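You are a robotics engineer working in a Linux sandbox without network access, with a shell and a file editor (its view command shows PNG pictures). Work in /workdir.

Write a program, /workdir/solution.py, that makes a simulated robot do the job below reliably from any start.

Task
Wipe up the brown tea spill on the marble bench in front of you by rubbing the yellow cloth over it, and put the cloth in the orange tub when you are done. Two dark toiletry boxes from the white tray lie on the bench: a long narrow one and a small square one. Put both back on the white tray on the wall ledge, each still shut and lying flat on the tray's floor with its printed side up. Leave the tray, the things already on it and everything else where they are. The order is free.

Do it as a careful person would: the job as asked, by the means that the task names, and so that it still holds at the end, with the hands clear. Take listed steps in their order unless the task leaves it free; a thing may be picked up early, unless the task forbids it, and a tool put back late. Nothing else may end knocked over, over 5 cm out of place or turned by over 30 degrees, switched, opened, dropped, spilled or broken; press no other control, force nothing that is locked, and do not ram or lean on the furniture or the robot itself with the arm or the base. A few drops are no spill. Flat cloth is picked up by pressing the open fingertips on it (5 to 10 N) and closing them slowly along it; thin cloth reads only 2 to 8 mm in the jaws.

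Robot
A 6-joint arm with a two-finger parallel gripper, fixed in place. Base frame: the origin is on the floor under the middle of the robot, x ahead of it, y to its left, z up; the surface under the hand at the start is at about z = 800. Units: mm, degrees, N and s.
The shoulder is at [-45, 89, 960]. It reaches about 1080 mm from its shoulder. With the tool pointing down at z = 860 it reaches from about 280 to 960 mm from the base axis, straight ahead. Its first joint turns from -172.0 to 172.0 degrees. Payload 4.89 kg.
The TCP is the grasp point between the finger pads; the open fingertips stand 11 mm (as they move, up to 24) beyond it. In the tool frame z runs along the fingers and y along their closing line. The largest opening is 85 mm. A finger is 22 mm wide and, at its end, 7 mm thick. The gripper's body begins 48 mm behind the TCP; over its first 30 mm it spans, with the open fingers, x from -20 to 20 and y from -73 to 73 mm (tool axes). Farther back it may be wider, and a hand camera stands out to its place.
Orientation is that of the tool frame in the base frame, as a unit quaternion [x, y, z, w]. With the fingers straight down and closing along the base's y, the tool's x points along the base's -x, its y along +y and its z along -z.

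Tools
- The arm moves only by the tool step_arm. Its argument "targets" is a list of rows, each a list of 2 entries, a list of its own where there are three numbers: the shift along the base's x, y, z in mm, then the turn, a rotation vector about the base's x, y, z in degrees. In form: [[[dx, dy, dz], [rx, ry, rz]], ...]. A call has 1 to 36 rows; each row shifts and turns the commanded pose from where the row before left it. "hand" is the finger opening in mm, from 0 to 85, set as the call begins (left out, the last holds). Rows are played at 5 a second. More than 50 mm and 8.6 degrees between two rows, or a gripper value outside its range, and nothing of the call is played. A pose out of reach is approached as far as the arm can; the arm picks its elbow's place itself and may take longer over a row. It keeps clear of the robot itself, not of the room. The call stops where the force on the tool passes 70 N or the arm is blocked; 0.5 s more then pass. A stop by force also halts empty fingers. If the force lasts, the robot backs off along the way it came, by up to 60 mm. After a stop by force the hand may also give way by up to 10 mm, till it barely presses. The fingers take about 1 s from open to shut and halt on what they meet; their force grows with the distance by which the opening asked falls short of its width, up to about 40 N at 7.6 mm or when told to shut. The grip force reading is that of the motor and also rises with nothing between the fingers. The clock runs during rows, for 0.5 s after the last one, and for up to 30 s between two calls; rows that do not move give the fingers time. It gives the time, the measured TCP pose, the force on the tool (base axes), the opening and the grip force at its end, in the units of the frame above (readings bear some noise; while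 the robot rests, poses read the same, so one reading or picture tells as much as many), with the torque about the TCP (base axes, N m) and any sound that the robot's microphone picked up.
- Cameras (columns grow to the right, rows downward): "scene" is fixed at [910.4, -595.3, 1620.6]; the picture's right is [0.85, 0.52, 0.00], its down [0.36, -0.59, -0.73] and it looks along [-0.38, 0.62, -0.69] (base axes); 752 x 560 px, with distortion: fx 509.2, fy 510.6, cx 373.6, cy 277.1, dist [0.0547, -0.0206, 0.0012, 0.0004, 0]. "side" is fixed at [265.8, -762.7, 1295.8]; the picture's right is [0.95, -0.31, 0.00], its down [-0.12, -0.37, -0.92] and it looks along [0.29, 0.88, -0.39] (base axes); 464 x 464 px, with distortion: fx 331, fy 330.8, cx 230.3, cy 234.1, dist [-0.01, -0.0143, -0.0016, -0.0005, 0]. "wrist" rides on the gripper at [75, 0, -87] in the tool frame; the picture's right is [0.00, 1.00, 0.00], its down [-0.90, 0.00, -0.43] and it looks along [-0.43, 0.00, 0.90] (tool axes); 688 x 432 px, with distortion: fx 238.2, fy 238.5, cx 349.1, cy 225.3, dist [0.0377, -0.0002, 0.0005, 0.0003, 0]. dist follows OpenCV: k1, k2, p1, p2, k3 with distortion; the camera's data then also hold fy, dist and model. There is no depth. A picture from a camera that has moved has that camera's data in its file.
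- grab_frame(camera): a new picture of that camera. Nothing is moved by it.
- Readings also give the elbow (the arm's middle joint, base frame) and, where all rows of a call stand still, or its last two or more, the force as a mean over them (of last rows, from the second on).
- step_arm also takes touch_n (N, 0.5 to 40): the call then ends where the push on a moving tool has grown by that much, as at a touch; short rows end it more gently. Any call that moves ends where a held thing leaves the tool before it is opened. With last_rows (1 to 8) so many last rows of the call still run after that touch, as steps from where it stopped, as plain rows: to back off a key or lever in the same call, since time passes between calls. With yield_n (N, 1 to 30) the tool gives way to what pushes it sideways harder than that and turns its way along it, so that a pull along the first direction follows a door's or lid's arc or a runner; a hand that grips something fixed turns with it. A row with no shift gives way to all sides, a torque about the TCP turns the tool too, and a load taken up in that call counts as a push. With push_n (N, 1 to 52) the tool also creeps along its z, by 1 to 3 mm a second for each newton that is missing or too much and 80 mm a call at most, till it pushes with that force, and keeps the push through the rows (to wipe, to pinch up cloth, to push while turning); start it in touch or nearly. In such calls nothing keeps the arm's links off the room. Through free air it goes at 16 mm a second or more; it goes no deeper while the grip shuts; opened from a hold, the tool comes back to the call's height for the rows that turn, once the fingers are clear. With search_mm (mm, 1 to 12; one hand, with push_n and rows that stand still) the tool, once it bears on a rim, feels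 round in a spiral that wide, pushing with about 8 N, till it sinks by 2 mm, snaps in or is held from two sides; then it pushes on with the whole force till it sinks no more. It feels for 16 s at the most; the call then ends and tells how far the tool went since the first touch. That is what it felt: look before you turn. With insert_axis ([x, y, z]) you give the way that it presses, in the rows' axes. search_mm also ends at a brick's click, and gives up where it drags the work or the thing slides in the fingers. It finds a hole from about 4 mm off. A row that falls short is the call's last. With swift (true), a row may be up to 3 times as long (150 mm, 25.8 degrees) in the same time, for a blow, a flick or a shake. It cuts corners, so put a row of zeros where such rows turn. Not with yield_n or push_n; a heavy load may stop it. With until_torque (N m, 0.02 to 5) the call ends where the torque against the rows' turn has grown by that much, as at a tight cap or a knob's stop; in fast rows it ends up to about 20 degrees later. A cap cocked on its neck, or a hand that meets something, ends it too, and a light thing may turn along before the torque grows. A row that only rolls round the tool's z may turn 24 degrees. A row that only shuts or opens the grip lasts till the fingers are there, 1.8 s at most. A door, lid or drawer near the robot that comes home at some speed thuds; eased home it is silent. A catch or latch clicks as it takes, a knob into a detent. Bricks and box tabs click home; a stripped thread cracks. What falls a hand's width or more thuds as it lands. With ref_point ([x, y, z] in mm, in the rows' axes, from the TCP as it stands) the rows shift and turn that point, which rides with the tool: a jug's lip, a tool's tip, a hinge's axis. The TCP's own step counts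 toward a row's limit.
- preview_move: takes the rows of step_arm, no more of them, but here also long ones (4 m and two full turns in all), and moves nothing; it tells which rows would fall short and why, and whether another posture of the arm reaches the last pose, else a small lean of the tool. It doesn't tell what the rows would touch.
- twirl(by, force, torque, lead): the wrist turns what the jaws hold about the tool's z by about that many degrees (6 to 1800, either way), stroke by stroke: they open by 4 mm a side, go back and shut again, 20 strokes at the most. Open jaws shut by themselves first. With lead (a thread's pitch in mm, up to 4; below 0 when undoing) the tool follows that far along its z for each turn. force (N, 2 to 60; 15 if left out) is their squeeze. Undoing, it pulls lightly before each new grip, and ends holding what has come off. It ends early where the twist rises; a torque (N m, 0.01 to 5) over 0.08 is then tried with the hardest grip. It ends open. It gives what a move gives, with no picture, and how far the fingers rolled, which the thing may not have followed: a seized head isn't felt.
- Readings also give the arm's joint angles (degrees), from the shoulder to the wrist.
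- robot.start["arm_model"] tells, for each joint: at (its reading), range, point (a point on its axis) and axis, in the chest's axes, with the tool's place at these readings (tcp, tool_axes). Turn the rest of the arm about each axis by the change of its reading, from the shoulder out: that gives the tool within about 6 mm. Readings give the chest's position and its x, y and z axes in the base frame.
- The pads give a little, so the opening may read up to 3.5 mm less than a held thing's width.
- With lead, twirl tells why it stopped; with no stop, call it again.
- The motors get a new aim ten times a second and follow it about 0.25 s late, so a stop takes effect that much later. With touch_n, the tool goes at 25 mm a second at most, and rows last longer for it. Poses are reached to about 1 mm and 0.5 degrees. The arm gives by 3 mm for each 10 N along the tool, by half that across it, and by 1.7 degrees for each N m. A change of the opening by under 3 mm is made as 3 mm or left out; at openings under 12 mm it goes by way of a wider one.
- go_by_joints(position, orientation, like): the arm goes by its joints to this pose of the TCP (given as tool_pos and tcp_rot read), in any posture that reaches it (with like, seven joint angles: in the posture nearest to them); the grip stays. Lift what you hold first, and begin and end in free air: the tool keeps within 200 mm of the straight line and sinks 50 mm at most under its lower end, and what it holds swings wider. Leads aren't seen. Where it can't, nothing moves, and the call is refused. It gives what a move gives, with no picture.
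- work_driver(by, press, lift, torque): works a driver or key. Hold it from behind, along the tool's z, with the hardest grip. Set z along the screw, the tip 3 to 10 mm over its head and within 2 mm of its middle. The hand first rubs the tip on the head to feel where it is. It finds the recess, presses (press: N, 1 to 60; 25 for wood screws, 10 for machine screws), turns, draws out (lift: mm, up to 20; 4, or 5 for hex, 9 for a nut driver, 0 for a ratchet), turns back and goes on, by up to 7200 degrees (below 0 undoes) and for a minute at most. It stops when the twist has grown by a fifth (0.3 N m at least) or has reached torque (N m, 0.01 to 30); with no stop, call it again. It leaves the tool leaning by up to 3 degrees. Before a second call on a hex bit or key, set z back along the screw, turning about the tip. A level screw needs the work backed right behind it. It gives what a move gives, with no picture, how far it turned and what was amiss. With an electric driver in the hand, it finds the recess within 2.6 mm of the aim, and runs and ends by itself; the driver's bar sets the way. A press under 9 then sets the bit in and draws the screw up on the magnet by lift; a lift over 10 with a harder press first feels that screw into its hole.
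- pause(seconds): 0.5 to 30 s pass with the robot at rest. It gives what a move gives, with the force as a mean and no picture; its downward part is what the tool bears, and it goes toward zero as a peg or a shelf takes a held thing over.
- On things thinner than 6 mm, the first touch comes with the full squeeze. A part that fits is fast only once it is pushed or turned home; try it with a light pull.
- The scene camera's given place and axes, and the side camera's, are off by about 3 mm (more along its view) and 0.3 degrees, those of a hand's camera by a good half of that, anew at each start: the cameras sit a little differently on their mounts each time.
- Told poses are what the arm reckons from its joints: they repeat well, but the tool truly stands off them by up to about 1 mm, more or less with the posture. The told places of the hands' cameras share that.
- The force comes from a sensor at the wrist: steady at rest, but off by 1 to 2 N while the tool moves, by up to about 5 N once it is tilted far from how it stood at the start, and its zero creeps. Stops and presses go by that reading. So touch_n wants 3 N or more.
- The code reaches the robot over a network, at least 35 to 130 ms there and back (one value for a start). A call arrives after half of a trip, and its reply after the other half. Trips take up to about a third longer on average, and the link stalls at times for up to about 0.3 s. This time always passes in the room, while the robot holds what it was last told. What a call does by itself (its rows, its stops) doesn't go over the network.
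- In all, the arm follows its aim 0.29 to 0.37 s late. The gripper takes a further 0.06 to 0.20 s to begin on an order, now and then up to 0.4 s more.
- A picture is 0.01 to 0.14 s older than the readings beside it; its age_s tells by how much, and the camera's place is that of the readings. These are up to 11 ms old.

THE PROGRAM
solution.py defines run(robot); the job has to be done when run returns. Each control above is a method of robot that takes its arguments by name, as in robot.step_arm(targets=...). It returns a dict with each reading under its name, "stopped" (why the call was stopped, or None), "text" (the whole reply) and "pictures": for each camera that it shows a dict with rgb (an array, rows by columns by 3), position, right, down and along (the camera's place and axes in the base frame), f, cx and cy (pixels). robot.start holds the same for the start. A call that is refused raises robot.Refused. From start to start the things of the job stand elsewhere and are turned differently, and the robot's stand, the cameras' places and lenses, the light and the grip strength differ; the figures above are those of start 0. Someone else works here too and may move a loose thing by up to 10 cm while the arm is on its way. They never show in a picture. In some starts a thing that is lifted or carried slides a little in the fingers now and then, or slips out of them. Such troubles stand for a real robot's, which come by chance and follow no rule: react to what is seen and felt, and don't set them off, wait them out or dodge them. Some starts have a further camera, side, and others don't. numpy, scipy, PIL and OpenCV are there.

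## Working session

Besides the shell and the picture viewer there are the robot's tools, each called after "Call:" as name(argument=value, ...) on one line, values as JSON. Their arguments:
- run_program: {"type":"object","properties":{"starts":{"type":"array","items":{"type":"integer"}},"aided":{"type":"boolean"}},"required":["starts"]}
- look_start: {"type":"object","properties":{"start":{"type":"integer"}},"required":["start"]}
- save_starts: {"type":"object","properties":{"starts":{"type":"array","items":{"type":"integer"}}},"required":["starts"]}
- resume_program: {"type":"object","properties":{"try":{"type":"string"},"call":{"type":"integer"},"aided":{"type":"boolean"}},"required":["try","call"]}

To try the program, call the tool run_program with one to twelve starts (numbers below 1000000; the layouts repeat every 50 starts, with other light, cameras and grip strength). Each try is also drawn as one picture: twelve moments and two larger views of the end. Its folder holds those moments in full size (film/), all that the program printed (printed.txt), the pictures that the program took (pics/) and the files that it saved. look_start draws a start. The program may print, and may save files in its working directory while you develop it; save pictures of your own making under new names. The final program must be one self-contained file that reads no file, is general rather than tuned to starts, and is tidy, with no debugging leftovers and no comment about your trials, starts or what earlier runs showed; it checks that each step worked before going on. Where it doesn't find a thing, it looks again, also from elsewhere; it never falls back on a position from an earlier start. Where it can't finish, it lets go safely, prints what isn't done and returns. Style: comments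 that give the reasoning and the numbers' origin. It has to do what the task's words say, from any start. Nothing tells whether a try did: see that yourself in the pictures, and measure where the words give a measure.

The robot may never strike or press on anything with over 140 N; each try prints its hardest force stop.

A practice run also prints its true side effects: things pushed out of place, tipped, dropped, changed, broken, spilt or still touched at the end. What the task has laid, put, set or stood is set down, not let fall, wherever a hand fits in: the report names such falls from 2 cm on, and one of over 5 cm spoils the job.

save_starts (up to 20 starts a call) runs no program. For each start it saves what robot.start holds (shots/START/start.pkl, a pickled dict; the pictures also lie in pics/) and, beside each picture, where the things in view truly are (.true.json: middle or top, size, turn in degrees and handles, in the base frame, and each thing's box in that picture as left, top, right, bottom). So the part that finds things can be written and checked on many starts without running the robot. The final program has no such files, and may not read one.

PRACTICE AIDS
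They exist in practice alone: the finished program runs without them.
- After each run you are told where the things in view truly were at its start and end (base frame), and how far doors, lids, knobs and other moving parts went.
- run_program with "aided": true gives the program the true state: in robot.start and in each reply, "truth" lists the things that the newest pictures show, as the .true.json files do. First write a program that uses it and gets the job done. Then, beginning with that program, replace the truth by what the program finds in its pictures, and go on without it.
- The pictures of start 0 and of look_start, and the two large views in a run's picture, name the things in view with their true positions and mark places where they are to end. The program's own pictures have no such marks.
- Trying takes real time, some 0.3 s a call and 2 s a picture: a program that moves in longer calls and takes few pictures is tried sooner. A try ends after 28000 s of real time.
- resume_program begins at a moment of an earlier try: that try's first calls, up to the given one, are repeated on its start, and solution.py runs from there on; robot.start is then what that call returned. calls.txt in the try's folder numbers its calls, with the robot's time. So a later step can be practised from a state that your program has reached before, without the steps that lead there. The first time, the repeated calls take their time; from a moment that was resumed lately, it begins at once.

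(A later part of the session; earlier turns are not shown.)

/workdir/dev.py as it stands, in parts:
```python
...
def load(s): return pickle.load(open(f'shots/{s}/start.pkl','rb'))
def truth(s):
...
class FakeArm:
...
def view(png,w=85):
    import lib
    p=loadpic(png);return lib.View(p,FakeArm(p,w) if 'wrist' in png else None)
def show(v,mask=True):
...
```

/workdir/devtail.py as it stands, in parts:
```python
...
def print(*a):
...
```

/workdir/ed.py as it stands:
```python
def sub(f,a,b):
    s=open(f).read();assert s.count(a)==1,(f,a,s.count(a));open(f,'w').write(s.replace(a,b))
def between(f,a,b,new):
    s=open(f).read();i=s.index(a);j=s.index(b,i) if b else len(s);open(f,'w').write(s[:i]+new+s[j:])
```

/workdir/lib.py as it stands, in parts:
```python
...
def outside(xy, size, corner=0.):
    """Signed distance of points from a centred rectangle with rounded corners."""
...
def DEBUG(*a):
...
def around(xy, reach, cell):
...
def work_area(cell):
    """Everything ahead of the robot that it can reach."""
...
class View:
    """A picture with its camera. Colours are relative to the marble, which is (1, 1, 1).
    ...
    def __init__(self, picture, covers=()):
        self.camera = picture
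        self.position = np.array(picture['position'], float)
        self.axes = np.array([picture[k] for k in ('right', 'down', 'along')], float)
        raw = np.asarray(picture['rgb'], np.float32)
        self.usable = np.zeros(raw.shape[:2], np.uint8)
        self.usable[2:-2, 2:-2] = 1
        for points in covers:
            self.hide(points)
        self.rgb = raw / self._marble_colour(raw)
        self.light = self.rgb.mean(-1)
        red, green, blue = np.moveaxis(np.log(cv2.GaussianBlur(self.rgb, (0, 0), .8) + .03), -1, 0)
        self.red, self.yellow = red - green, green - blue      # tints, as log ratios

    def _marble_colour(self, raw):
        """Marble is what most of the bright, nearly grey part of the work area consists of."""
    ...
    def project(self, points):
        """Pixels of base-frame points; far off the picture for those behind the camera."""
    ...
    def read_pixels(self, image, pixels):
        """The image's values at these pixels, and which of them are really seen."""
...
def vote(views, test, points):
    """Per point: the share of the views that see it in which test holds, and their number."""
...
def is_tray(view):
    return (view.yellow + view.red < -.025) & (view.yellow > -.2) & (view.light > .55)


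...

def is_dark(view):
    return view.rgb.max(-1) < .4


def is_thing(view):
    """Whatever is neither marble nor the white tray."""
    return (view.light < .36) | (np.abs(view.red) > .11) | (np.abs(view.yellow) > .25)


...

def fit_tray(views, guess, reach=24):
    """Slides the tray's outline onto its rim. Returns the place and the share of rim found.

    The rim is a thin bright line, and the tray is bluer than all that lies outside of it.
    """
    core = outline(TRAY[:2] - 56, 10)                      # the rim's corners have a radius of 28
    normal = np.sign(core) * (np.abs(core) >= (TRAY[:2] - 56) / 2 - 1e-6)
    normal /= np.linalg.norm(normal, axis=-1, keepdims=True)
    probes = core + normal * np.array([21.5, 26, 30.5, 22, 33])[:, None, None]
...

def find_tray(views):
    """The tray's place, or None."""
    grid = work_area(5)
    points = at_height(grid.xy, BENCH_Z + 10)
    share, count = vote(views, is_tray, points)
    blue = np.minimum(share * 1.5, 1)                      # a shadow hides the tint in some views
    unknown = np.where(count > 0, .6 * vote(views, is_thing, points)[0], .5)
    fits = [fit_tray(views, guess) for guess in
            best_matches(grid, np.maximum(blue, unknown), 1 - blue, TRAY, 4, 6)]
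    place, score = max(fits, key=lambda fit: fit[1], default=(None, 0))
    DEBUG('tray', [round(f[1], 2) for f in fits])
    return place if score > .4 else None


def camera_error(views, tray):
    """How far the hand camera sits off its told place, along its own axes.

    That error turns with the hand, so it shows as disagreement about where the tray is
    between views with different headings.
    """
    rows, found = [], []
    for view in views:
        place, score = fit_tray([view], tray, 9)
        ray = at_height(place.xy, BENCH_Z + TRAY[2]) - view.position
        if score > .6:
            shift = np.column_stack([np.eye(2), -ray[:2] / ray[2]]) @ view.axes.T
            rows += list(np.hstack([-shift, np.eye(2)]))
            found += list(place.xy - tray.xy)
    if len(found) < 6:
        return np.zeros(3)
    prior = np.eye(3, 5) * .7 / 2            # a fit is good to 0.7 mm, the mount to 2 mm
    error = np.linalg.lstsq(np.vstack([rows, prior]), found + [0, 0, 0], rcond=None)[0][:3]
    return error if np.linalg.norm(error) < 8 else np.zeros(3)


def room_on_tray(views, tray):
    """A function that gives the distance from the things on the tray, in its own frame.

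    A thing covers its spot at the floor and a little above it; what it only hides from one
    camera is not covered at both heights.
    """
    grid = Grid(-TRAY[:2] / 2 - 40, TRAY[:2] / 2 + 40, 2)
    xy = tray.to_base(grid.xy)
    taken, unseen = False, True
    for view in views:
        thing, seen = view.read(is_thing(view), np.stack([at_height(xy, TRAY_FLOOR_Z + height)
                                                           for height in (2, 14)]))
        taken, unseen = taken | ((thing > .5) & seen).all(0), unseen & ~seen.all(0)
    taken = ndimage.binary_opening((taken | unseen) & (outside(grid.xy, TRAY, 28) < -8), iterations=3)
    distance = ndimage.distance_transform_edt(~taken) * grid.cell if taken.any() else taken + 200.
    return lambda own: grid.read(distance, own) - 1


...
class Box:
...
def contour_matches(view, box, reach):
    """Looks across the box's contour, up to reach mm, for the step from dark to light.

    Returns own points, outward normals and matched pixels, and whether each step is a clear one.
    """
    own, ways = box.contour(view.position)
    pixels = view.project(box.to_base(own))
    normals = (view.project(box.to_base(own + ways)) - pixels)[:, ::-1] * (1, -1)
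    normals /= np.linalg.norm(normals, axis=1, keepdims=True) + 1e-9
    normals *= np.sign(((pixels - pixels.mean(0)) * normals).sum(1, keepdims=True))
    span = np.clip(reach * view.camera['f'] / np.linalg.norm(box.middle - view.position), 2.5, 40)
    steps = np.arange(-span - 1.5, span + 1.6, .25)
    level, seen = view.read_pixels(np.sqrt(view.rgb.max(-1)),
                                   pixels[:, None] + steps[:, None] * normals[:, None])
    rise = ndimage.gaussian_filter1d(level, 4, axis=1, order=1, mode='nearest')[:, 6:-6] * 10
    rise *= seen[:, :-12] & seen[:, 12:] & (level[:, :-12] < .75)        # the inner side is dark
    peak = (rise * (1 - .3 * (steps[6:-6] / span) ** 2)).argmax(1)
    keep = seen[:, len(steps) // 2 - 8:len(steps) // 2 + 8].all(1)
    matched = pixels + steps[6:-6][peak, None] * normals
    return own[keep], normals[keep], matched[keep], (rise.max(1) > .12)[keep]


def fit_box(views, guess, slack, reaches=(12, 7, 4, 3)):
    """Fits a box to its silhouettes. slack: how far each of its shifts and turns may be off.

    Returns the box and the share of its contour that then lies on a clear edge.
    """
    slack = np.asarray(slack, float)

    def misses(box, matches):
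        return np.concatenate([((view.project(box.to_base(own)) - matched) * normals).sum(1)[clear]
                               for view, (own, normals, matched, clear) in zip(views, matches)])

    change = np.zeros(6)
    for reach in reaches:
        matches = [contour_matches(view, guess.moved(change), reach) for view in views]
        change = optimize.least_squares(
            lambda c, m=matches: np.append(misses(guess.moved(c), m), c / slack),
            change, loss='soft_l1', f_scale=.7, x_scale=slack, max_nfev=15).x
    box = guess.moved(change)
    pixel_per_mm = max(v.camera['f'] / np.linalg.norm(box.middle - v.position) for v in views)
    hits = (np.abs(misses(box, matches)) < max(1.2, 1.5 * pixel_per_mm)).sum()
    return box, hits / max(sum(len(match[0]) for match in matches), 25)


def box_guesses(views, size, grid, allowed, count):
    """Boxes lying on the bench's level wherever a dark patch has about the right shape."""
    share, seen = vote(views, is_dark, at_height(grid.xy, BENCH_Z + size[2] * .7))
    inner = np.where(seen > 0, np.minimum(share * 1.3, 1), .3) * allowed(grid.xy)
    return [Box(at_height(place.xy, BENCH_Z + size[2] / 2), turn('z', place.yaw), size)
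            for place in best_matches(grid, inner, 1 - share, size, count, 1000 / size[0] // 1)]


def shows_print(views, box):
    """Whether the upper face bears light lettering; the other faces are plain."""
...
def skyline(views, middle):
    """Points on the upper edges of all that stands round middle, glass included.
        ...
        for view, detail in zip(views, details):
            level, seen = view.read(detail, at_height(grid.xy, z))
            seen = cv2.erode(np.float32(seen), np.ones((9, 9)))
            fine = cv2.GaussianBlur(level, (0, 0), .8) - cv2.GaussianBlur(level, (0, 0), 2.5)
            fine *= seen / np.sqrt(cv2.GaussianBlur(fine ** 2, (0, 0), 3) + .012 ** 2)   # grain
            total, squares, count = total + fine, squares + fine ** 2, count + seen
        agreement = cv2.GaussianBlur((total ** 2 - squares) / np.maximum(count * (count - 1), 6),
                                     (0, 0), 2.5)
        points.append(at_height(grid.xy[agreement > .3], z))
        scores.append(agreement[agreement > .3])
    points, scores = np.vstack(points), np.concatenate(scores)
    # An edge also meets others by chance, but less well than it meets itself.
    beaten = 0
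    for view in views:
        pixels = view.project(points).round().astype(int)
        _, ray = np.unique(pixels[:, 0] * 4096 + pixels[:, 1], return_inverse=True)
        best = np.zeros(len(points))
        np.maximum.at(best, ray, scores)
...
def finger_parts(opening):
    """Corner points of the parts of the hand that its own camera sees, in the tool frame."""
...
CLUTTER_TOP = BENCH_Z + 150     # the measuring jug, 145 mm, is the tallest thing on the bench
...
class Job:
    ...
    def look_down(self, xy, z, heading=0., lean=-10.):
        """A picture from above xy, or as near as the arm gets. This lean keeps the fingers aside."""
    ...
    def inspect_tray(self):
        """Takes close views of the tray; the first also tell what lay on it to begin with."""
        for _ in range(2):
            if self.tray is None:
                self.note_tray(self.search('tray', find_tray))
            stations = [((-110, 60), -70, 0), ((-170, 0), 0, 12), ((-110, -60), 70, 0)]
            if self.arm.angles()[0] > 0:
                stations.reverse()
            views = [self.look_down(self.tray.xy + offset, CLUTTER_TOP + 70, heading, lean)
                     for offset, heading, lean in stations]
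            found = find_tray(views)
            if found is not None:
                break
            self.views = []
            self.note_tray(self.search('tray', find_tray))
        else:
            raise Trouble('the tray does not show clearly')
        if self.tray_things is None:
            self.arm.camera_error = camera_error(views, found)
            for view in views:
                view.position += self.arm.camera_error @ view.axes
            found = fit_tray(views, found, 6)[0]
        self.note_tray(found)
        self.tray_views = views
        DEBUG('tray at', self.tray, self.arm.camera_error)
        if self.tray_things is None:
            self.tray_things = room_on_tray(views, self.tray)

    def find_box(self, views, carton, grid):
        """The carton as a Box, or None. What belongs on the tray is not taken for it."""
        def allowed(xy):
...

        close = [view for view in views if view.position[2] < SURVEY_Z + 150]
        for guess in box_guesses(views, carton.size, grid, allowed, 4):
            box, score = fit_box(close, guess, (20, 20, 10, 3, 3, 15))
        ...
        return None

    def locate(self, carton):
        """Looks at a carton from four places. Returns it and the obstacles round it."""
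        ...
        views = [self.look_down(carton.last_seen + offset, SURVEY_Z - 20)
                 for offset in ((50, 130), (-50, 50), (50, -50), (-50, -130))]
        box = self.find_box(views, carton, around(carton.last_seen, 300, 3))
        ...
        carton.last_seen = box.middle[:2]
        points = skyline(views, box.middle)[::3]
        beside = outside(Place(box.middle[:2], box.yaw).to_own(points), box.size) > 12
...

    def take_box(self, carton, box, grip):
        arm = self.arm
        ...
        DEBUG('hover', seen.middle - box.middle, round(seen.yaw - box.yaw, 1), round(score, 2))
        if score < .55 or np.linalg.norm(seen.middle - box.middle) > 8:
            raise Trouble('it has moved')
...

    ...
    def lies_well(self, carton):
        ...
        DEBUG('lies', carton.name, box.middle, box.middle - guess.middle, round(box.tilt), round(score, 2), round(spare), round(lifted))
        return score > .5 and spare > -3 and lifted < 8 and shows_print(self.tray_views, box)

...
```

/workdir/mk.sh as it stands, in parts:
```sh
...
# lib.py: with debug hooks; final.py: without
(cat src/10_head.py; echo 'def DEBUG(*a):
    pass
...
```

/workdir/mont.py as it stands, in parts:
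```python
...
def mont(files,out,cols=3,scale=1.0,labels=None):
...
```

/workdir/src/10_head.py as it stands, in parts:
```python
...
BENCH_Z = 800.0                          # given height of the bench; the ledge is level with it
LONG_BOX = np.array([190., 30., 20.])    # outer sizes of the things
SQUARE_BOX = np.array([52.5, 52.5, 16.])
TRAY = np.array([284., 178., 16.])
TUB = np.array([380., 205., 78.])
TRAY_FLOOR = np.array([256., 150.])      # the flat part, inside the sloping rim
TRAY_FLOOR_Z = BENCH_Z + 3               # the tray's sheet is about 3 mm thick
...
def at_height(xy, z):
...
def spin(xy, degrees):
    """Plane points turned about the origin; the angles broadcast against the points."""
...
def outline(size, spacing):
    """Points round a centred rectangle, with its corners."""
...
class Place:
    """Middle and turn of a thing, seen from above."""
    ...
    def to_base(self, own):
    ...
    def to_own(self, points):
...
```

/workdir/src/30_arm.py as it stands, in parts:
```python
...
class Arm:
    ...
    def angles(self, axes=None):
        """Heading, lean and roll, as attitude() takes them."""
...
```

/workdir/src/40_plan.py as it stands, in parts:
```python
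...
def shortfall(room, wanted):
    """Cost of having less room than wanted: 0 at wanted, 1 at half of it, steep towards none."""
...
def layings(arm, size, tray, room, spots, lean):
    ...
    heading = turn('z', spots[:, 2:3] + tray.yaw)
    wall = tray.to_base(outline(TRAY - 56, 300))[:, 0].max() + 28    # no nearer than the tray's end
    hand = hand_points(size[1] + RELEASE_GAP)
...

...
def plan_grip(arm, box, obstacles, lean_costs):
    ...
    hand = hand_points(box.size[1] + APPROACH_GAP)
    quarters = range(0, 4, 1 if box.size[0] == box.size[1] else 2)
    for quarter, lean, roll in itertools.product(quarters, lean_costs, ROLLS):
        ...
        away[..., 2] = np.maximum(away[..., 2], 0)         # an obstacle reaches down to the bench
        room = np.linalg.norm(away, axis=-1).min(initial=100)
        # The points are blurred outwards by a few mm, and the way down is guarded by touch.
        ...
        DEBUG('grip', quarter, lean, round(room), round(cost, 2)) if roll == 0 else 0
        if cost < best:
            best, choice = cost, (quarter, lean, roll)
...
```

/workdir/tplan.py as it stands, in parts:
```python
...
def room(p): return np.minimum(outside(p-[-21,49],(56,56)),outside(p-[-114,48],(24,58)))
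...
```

```bash
cd /workdir; grep -E '^[#!]' runs/005_start1/log.txt | grep -v '# grip' | cut -c1-200; grep '# grip' runs/005_start1/log.txt | cut -c8- | tr '\n' '|'
cat > sky.py <<'E'
import sys,numpy as np,cv2
from mont import mont
ims=[]
for f in sys.argv[1:]:
    P=np.load(f);im=np.zeros((400,400,3),np.uint8);P=P[np.argsort(P[:,2])]
    col=cv2.applyColorMap(np.uint8(np.clip((P[:,2:]-790)*255/190,0,255)),cv2.COLORMAP_JET)[:,0]
    for p,c in zip(P,col): cv2.circle(im,(int((p[0]-130)/1.8),int((200-p[1])/1.8)),1,c.tolist(),-1)
    ims.append(im)
mont(ims,'v/a.png',4)
E
python3 sky.py runs/005_start1/sky*.npy
```

```text
# tray [0.72, 0.53, 0.06, 0.14]
# tray [0.59, 0.13, 0.2, 0.2]
# tray at Place(xy=([901.5,  95.5]), yaw=73.26666666666668) [ 2.3 -0.  -0.1]
# box long box [ 381.5 -153.6  795. ] 90 13 0.62
# box long box [ 378.  -189.5  777.8] 90 5 0.65
# box long box [378.8 -97.4 802.2] 91 0 0.35
# box long box [552.9 464.6 807.2] 133 0 0.15
# box square box [ 519.5 -114.3  803.4] 2 5 0.98
# print [555, 590, 21]
# tea left 0
# tub Place(xy=([640, 490]), yaw=141) [570.3 571.3] (Place(xy=([645, 495]), yaw=132), ([586.9, 573. ]))
# cloth in tub 9584 9584
# box long box [ 379.1 -136.5  806.7] 90 1 0.52
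# box long box [ 378.  -185.8  776.7] 90 3 0.69
# print [1, 760, 192]
# box long box [ 379.9 -149.7  804.5] 90 8 0.66
# print [612, 398, 168, 0]
# plan (2, 0, 0) Laying(cost=0.1111111111111111, place=Place(xy=([-12., -36.]), yaw=-180.0), roll=0.0)
# hover [-1.2  0.1 -0.2] 0.2 0.97
# in hand [ 0.8 -0.4  6.4] [ 0.   0.5 -0. ] 0.89 (Place(xy=([898.5,  82. ]), yaw=73.86666666666667), 0.6574091)
# touch -2.70952380952383
# tray [0.76, 0.12, 0.19, 0.17]
# tray at Place(xy=([901.,  95.]), yaw=73.33333333333333) [ 2.3 -0.  -0.1]
# lies long box [933.1  73.7 808.5] [ 1.   0.5 -4.5] 5 0.96 22 -2
# print [507, 621, 505]
# box square box [639.  108.3 814.6] 50 76 0.37
# box square box [ 519.7 -110.5  802.8] 0 3 0.75
# print [533, 445, 0, 0]
# plan (0, 30, 7) Laying(cost=1.0, place=Place(xy=([60., 24.]), yaw=-105.0), roll=0.0)
# hover [2.1 1.5 2.4] 0.5 1.0
# in hand [ 5.5 -0.   8.1] [-0.6  5.   0.1] 0.98 (Place(xy=([902.5,  95.5]), yaw=73.53333333333333), 0.70491916)
# touch 6.502881984745613
# tray [0.13, 0.17, 0.78, 0.2]
# tray at Place(xy=([901.5,  95. ]), yaw=72.93333333333332) [ 2.3 -0.  -0.1]
# lies square box [894.5 160.1 806.1] [-1.7  0.7 -4.9] 2 1.0 17 -4
# print [553, 582, 547]
! All done.
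0 0 25 0.45|0 10 25 0.58|0 20 23 0.93|2 0 25 0.22|2 10 16 0.43|2 20 14 0.9|2 30 10 1.99|0 0 1 26.62|0 10 2 17.12|0 20 2 13.74|0 30 5 5.22|1 0 1 23.52|1 10 2 18.66|1 20 0 41.07|1 30 1 33.05|3 0 1 23.38|3 10 1 22.66|3 20 2 17.72|3 30 2 17.45|
```

View /workdir/runs/005_start1/film.png

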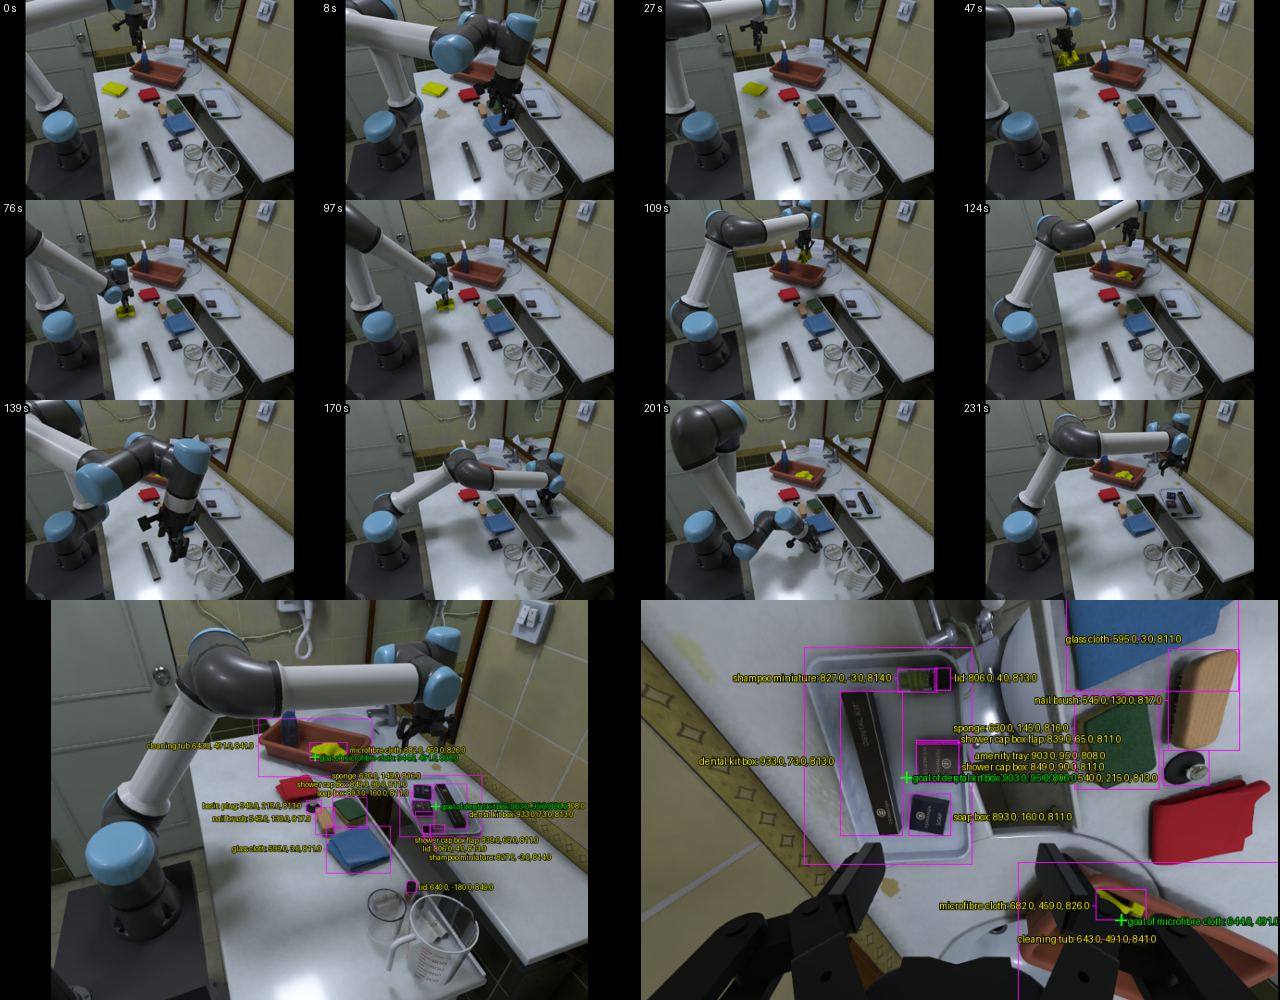

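View /workdir/v/a.png

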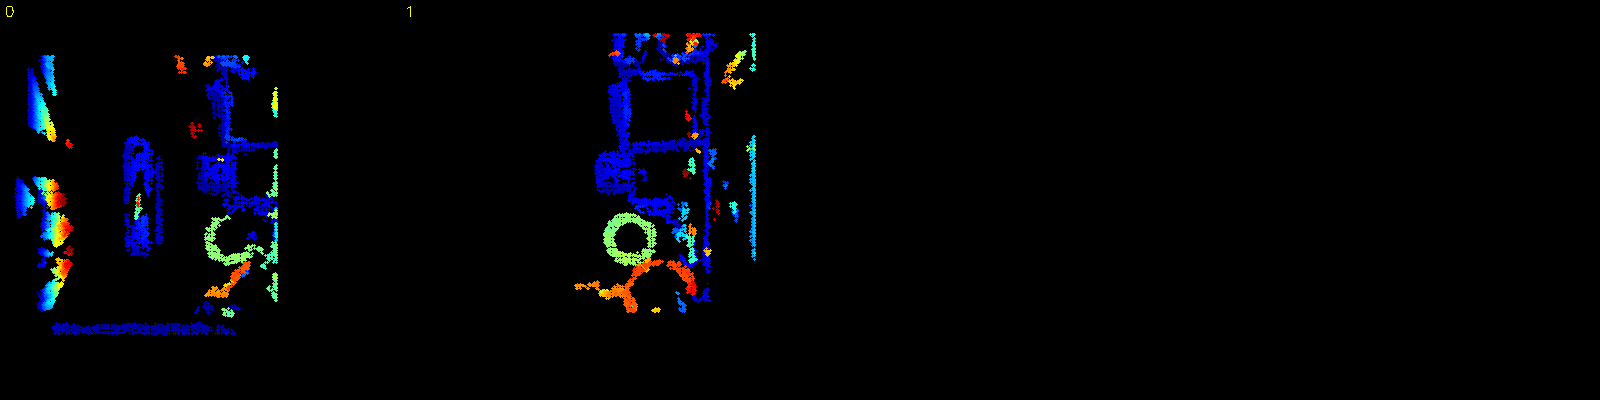

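```bash
cd /workdir; python3 - <<'E'
from ed import *
sub('dev.py',"return lib.View(p,FakeArm(p,w) if 'wrist' in png else None)","a=FakeArm(p,w);return lib.View(p,[a.pos+q@a.axes.T for q in lib.finger_parts(w)] if 'wrist' in png else [])")
from dev import *
import lib,glob
from mont import mont
fs=sorted(glob.glob('runs/005_start1/pics/*wrist.png'));print([(i,f[-13:-10]) for i,f in enumerate(fs)])
sel=[4,5,6,13,14,15,16,18,27]
mont([show(view(fs[i]),False) for i in sel],'v/a.png',3,0.75,sel)
P=np.load('runs/005_start1/sky2.npy');d=lib.outside(P[:,:2]-[520,-110],(52,52));print(P[(d>12)&(d<30)&(P[:,2]>800)][::6].astype(int).tolist())
E
```

```text
[(0, '000'), (1, '003'), (2, '006'), (3, '008'), (4, '012'), (5, '014'), (6, '017'), (7, '020'), (8, '023'), (9, '053'), (10, '056'), (11, '061'), (12, '071'), (13, '074'), (14, '076'), (15, '079'), (16, '082'), (17, '084'), (18, '086'), (19, '089'), (20, '093'), (21, '101'), (22, '108'), (23, '111'), (24, '113'), (25, '115'), (26, '117'), (27, '120'), (28, '122'), (29, '125'), (30, '134'), (31, '141'), (32, '143'), (33, '145')]
[[481, -112, 804], [529, -62, 804], [533, -54, 804], [539, -66, 804], [543, -62, 804], [559, -70, 804], [567, -104, 804], [529, -62, 808], [541, -58, 808], [547, -152, 808], [553, -60, 808], [561, -110, 808], [569, -108, 808], [547, -164, 812], [553, -162, 812], [557, -160, 812], [565, -158, 812]]
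```

View /workdir/v/a.png

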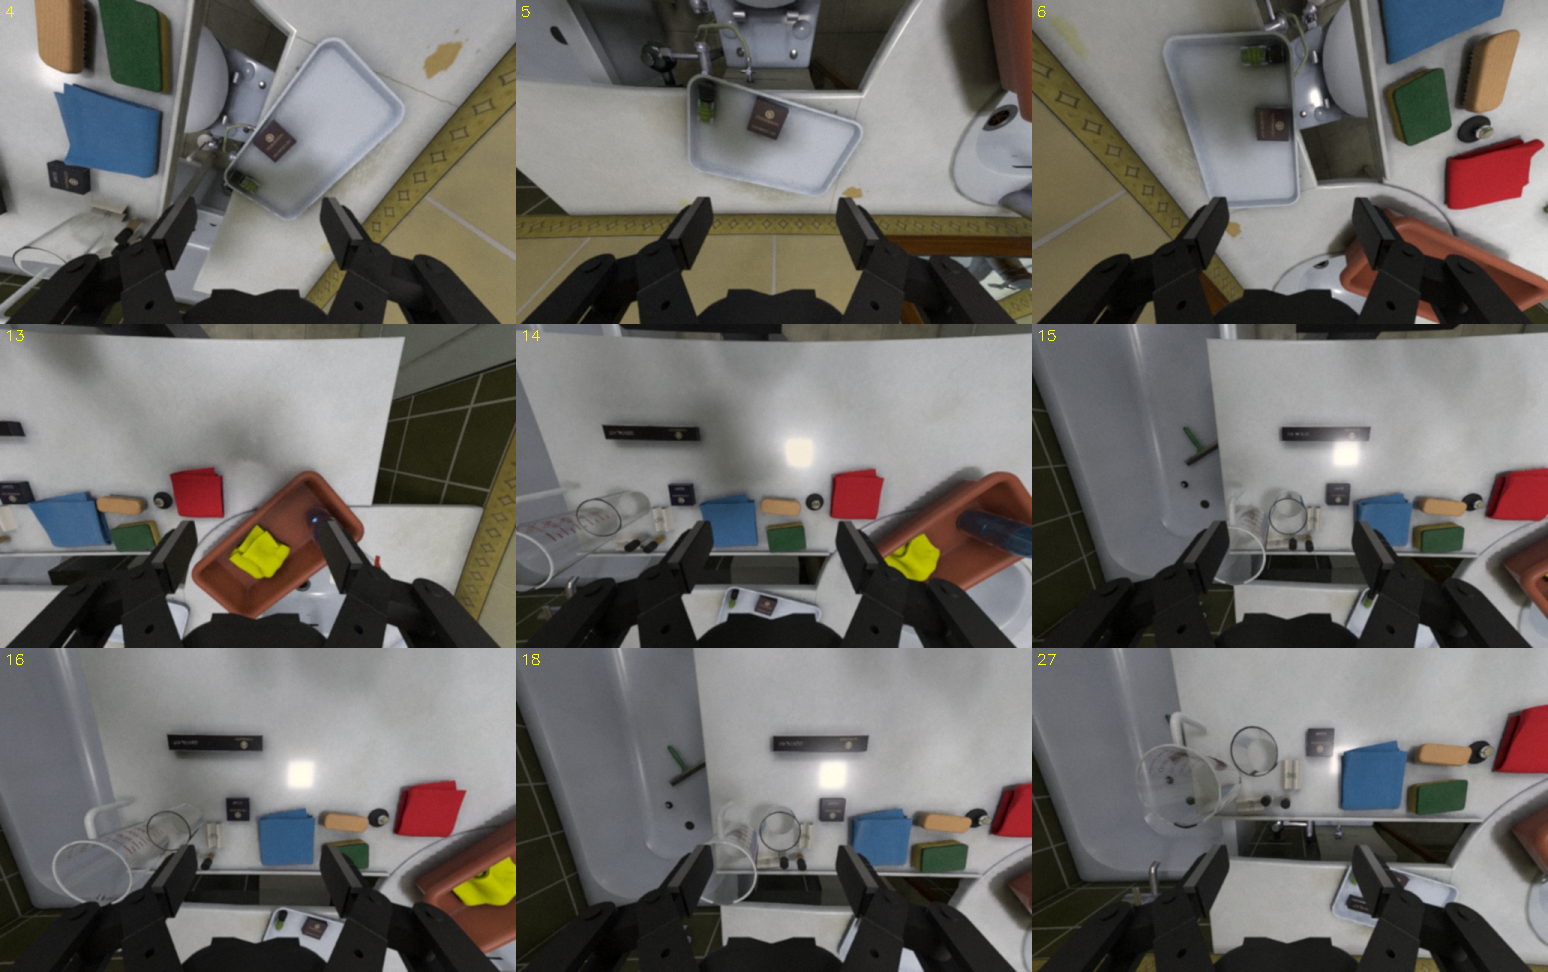

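```bash
cd /workdir; python3 - <<'E'
from ed import *
V='src/20_view.py';F='src/25_find.py';A='src/30_arm.py';P='src/40_plan.py';J='src/50_job.py'
between(F,'def is_dark','def is_thing','''def is_dark(view):
    """Black card. The lamp's sheen adds alike to it and to the marble, in squared values."""
    value = view.rgb.max(-1)
    ground = cv2.morphologyEx(value, cv2.MORPH_CLOSE, np.ones((45, 45)))
    return ((value < .4) | (ground ** 2 - value ** 2 > .7)) & (np.abs(view.red) < .2)


''')
between(F,'def fit_tray','def find_tray','''def rim_score(views, poses, camera_error=np.zeros(3)):
    """For rows of x, y and yaw: how much of a tray's rim shows there, up to 1.

    The rim is a thin bright line, and the tray is bluer than all that lies outside of it.
    """
    core = outline(TRAY[:2] - 2 * TRAY_CORNER, 10)
    normal = np.sign(core) * (np.abs(core) > TRAY[:2] / 2 - TRAY_CORNER - 1)
    normal /= np.linalg.norm(normal, axis=-1, keepdims=True)
    probes = core + normal * (TRAY_CORNER + np.array([-6.5, -2, 2.5, 5]))[:, None, None]
    points = at_height(spin(probes[:, None], poses[:, 2:]) + poses[:, None, :2], BENCH_Z + TRAY[2] - 1)
    found = count = 0
    for view in views:
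        pixels = view.project(points - camera_error @ view.axes)
        (inner, crest, outer, _), seen = view.read_pixels(view.light, pixels)
        tint = view.read_pixels(view.warmth, pixels)[0]
        ridge = crest - .75 * np.maximum(inner, outer) - .25 * np.minimum(inner, outer)
        step = (tint[3] - tint[0]) * (tint[0] < .02) * (inner > .35)
        found += ((np.tanh(ridge / .08) + np.tanh(step / .06)) / 2 * seen.all(0)).sum(1)
        count += seen.all(0).sum(1)
    return found / np.maximum(count, len(core) * .4)


def fit_tray(views, guess, reach=24):
    """Slides the tray's outline onto its rim. Returns the place and its score."""
    best = np.array([*guess.xy, guess.yaw])
    for shift, angle, steps in ((reach, 6, reach // 4 * 2 + 1), (3, 2, 7), (1, .6, 5)):
        shifts = np.linspace(-shift, shift, steps)
        poses = best + list(itertools.product(shifts, shifts, np.linspace(-angle, angle, 5)))
        scores = rim_score(views, poses)
        best = poses[scores.argmax()]
    return Place(best[:2], best[2]), scores.max()


''')
between(F,'def camera_error','def room_on_tray','''def calibrate_camera(views, tray):
    """How far the hand camera sits off its told place, along its own axes.

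    That error turns with the hand, so only the right one makes views from several sides
    agree on where the tray's rim is.
    """
    def misfit(change):
        pose = np.array([[*tray.xy, tray.yaw]]) + change[:3] * (1, 1, .3)
        return (change[3:] ** 2).sum() / 3000 - rim_score(views, pose, change[3:])[0]

    change = np.zeros(6)
    for spread in (3, -2, 1):
        change = optimize.minimize(misfit, change, method='Nelder-Mead', options={
            'initial_simplex': change + spread * np.eye(7, 6), 'xatol': .1, 'maxfev': 300}).x
    return change[3:] if np.linalg.norm(change[3:]) < 9 else np.zeros(3)


''')
sub(F,"(view.yellow + view.red < -.025)","(view.warmth < -.025)")
sub(F,"outside(grid.xy, TRAY, 28)","outside(grid.xy, TRAY, TRAY_CORNER)")
sub(P,"tray.to_base(outline(TRAY - 56, 300))[:, 0].max() + 28    # no nearer than the tray's end","tray.to_base(outline(TRAY - 2 * TRAY_CORNER, 300))[:, 0].max() + TRAY_CORNER")
sub(P,"    wall = ","    # The wall can be no nearer than the tray's far edge.\n    wall = ")
sub('src/10_head.py',"TRAY_FLOOR = ","TRAY_CORNER = 28.                        # radius of the rim's corners\nTRAY_FLOOR = ")
sub(V,"# tints, as log ratios\n","# tints, as log ratios\n        self.warmth = self.red + self.yellow\n")
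sub(F,"    return own[keep], normals[keep], matched[keep], (rise.max(1) > .12)[keep]","    return own[keep], normals[keep], matched[keep], (rise.max(1) > .1)[keep]")
sub(F,"    rise *= seen[:, :-12] & seen[:, 12:] & (level[:, :-12] < .75)        # the inner side is dark","    rise *= seen[:, :-12] & seen[:, 12:] & (level[:, :-12] < .92)        # the inner side is dark")
between(F,"    hits = (np.abs","def box_guesses",'''    hit = np.abs(misses(box, matches)) < max(1.2, 1.5 * pixel_per_mm)
    own, _, _, clear = (np.concatenate(column) for column in zip(*matches))
    # Sides and ends count apart, or a box that is off along its length would still pass.
    at_end = np.abs(own[:, 0]) == box.size[0] / 2
    return box, min(hit[part[clear]].sum() / max(part.sum(), 8) for part in (at_end, ~at_end))


''')
sub(F,"""        points.append(at_height(grid.xy[agreement > .3], z))
        scores.append(agreement[agreement > .3])""","""        sure = (agreement > .36) & (outside(grid.xy - middle[:2], (480, 480)) < 0)    # 3+ views
        points.append(at_height(grid.xy[sure], z))
        scores.append(agreement[sure])""")
between(P,"        room = np.linalg.norm(away","        if cost < best","""        room = np.linalg.norm(away, axis=-1).min(0)
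        # Brushing something low is a small matter, since the way down is guarded by touch.
        cost = (lean_costs[lean] + shortfall(room[tall].min(initial=100) + 3, 25)
                + shortfall(room[~tall].min(initial=100) + 8, 18) + abs(roll) + abs(twist[0]) / 400)
        DEBUG('grip', quarter, lean, round(room[tall].min(initial=100)), round(room[~tall].min(initial=100)), round(cost, 2)) if roll == 0 else 0
""")
sub(P,"    quarters = range","    tall = obstacles[:, 2] > box.middle[2] + 30\n    quarters = range")
between(J,"            stations = [((-110","            found = find_tray(views)","""            stations = [((-90, 50), -60, 0), ((-150, 150), 0, 5), ((-150, -150), 0, 5),
                        ((-90, -50), 60, 0)]
            if self.arm.angles()[0] > 0:
                stations.reverse()
            views = [self.look_down(self.tray.xy + offset, CLUTTER_TOP + 130, heading, lean)
                     for offset, heading, lean in stations]
""")
sub(J,"= camera_error(views, found)","= calibrate_camera(views, found)")
between(J,"        for guess in box_guesses","    def locate","""        best, found = .5, None
        for guess in box_guesses(views, carton.size, grid, allowed, 5):
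            box, score = fit_box(close, guess, (20, 20, 5, 2, 2, 15))
            DEBUG('box', carton.name, box.middle, round(box.yaw), round(box.tilt), round(score, 2)) if score > .3 else 0
            if score > best and allowed(box.middle[None])[0] and shows_print(close, box):
                best, found = score, box
        return found

""")
sub(J,"((50, 130), (-50, 50), (50, -50), (-50, -130))","((20, 140), (-80, 45), (80, -45), (-20, -140))")
between(J,"        points = skyline(views","    def take_box","""        base = box.middle[2] - box.size[2] / 2
        low = at_height(around(box.middle, 130, 4).xy, base + 16)
        points = np.vstack([skyline(views, box.middle)[::3], low[vote(views, is_thing, low)[0] > .9]])
        beside = outside(Place(box.middle[:2], box.yaw).to_own(points), box.size) > 12
        DEBUG('skyline', points)
        return box, points[beside & (points[:, 2] > base + 15)]

""")
sub(J,"if score < .55 or","if score < .4 or")
sub(J,"return score > .5 and","return score > .4 and")
E
./mk.sh; cat > tfind.py <<'E'
from dev import *
import lib,glob,time
from lib import *
np.set_printoptions(precision=1,suppress=True,legacy='1.25')
for s,R,ti,bi in [(s,f'004_start{s}',[12,13,-1],(range(14,17),range(23,26))) for s in (0,4,5,7)]+[(1,'005_start1',[4,5,6],(range(16,20),range(25,29)))]:
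    T=truth(s);C=lambda n:np.array(T[n]['centre'])
    fs=sorted(glob.glob(f'runs/{R}/pics/*wrist.png'))
    t0=time.time()
    W=[view(fs[i]) for i in ti];p=find_tray(W);t1=time.time();e=calibrate_camera(W,p)
    def vw(i):
        v=view(fs[i]);v.position+=e@v.axes;return v
    q,sc=fit_tray([vw(i) for i in ti],p,6)
    print(s,'tray',p.xy-C('amenity tray')[:2],'err',e,q.xy-C('amenity tray')[:2],round(sc,2),round(t1-t0,1),round(time.time()-t1,1))
    V=[view(f'shots/{s}/pics/000_scene.png')]+[vw(i) for i in (1,2,3)]
    for n,size,ii in zip(('dental kit box','soap box'),(LONG_BOX,SQUARE_BOX),bi):
        for W,g in ((V,work_area(3)),([vw(i) for i in ii],around(C(n),250,3))):
            o=[]
            for b in box_guesses(W,size,g,lambda xy:1,5):
                f,sc=fit_box([w for w in W if w.position[2]<1300],b,(20,20,5,2,2,15))
                if sc>.3: o.append((f.middle-C(n),round(f.tilt),round(sc,2)))
            print('  ',n,*o)
E
python3 tfind.py | sed 's/array//g'
```

```text
0 tray [ 0.5 -1.5] err [-0.  -0.   1.4] [ 0.  -1.5] 0.94 0.7 0.3
   dental kit box (([ 0.6, -1. ,  0.4]), 3, 0.8)
   dental kit box (([ 1.1, -1.4, -0.7]), 5, 0.73)
   soap box (([ 0.2, -2.6, -0.3]), 2, 0.86) (([ 234.7, -428.2,    0. ]), 1, 0.36) (([-127.4, -113.7,   -2.7]), 8, 0.38)
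   soap box (([ 1. , -1.2, -0.1]), 3, 0.88)
4 tray [-2.5  0. ] err [ 0.4 -0.1 -0.2] [-2.5  0.5] 0.89 0.6 0.3
   dental kit box (([-1.4,  1.2, -0.6]), 2, 0.82) (([ -1.1, -41.9, -11.9]), 3, 0.38)
   dental kit box (([-1.1,  1. , -1.5]), 4, 0.93) (([ -2. , -42.6,  -0.3]), 11, 0.32) (([-189.9,   83.5,    1.5]), 9, 0.77) (([-189.2,   54.4,    4.1]), 10, 0.44)
   soap box (([-1.5,  0. , -1.7]), 1, 0.97) (([352.8, -51.3,   0.2]), 0, 0.38)
   soap box (([-1.2,  1.1, -1.1]), 2, 0.92) (([193.8, 197.7,   8.1]), 0, 0.3) (([ 208.6, -183.6,  -32.6]), 0, 0.32)
5 tray [-2.   1.5] err [ 0.5  0.4 -0.9] [-2.   1.5] 0.86 0.6 0.3
   dental kit box (([-0.2,  1.5,  0.1]), 1, 0.7) (([369. , -54.9,  -1.4]), 33, 0.52)
   dental kit box (([-0.4,  1.5, -0.9]), 3, 0.88)
   soap box (([-0.2,  1.4, -0.1]), 2, 1.0)
   soap box (([-0.8,  1.5,  0.2]), 1, 0.95)
7 tray [-5. -1.] err [ 0.5  1.3 -2.1] [-4. -1.] 0.89 0.6 0.3
   dental kit box (([ -1.8,  -9.3, -12.9]), 11, 0.57) (([ -1.8, -44.9, -13.1]), 17, 0.56)
   dental kit box (([-2.6, -1.1,  0.5]), 4, 0.85) (([-193.2,   80.3,   -4.5]), 7, 0.71)
   soap box (([-2.8, -1. , -0.4]), 3, 0.96)
   soap box (([-2.6, -1.1,  0.8]), 1, 0.99)
1 tray [-1. -2.] err [ 2.5  0.7 -3. ] [-1.   0.5] 0.81 0.6 0.3
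   dental kit box (([-0.7, -0.3,  0.5]), 1, 0.88)
   dental kit box (([ 0. ,  0.4, -2.5]), 6, 0.69)
   soap box (([-0.6, -1.8, -1.4]), 4, 0.98)
   soap box (([-0.4, -0.1, -1.1]), 2, 0.8) (([118.8, -93.4,  25.1]), 31, 0.35)
```

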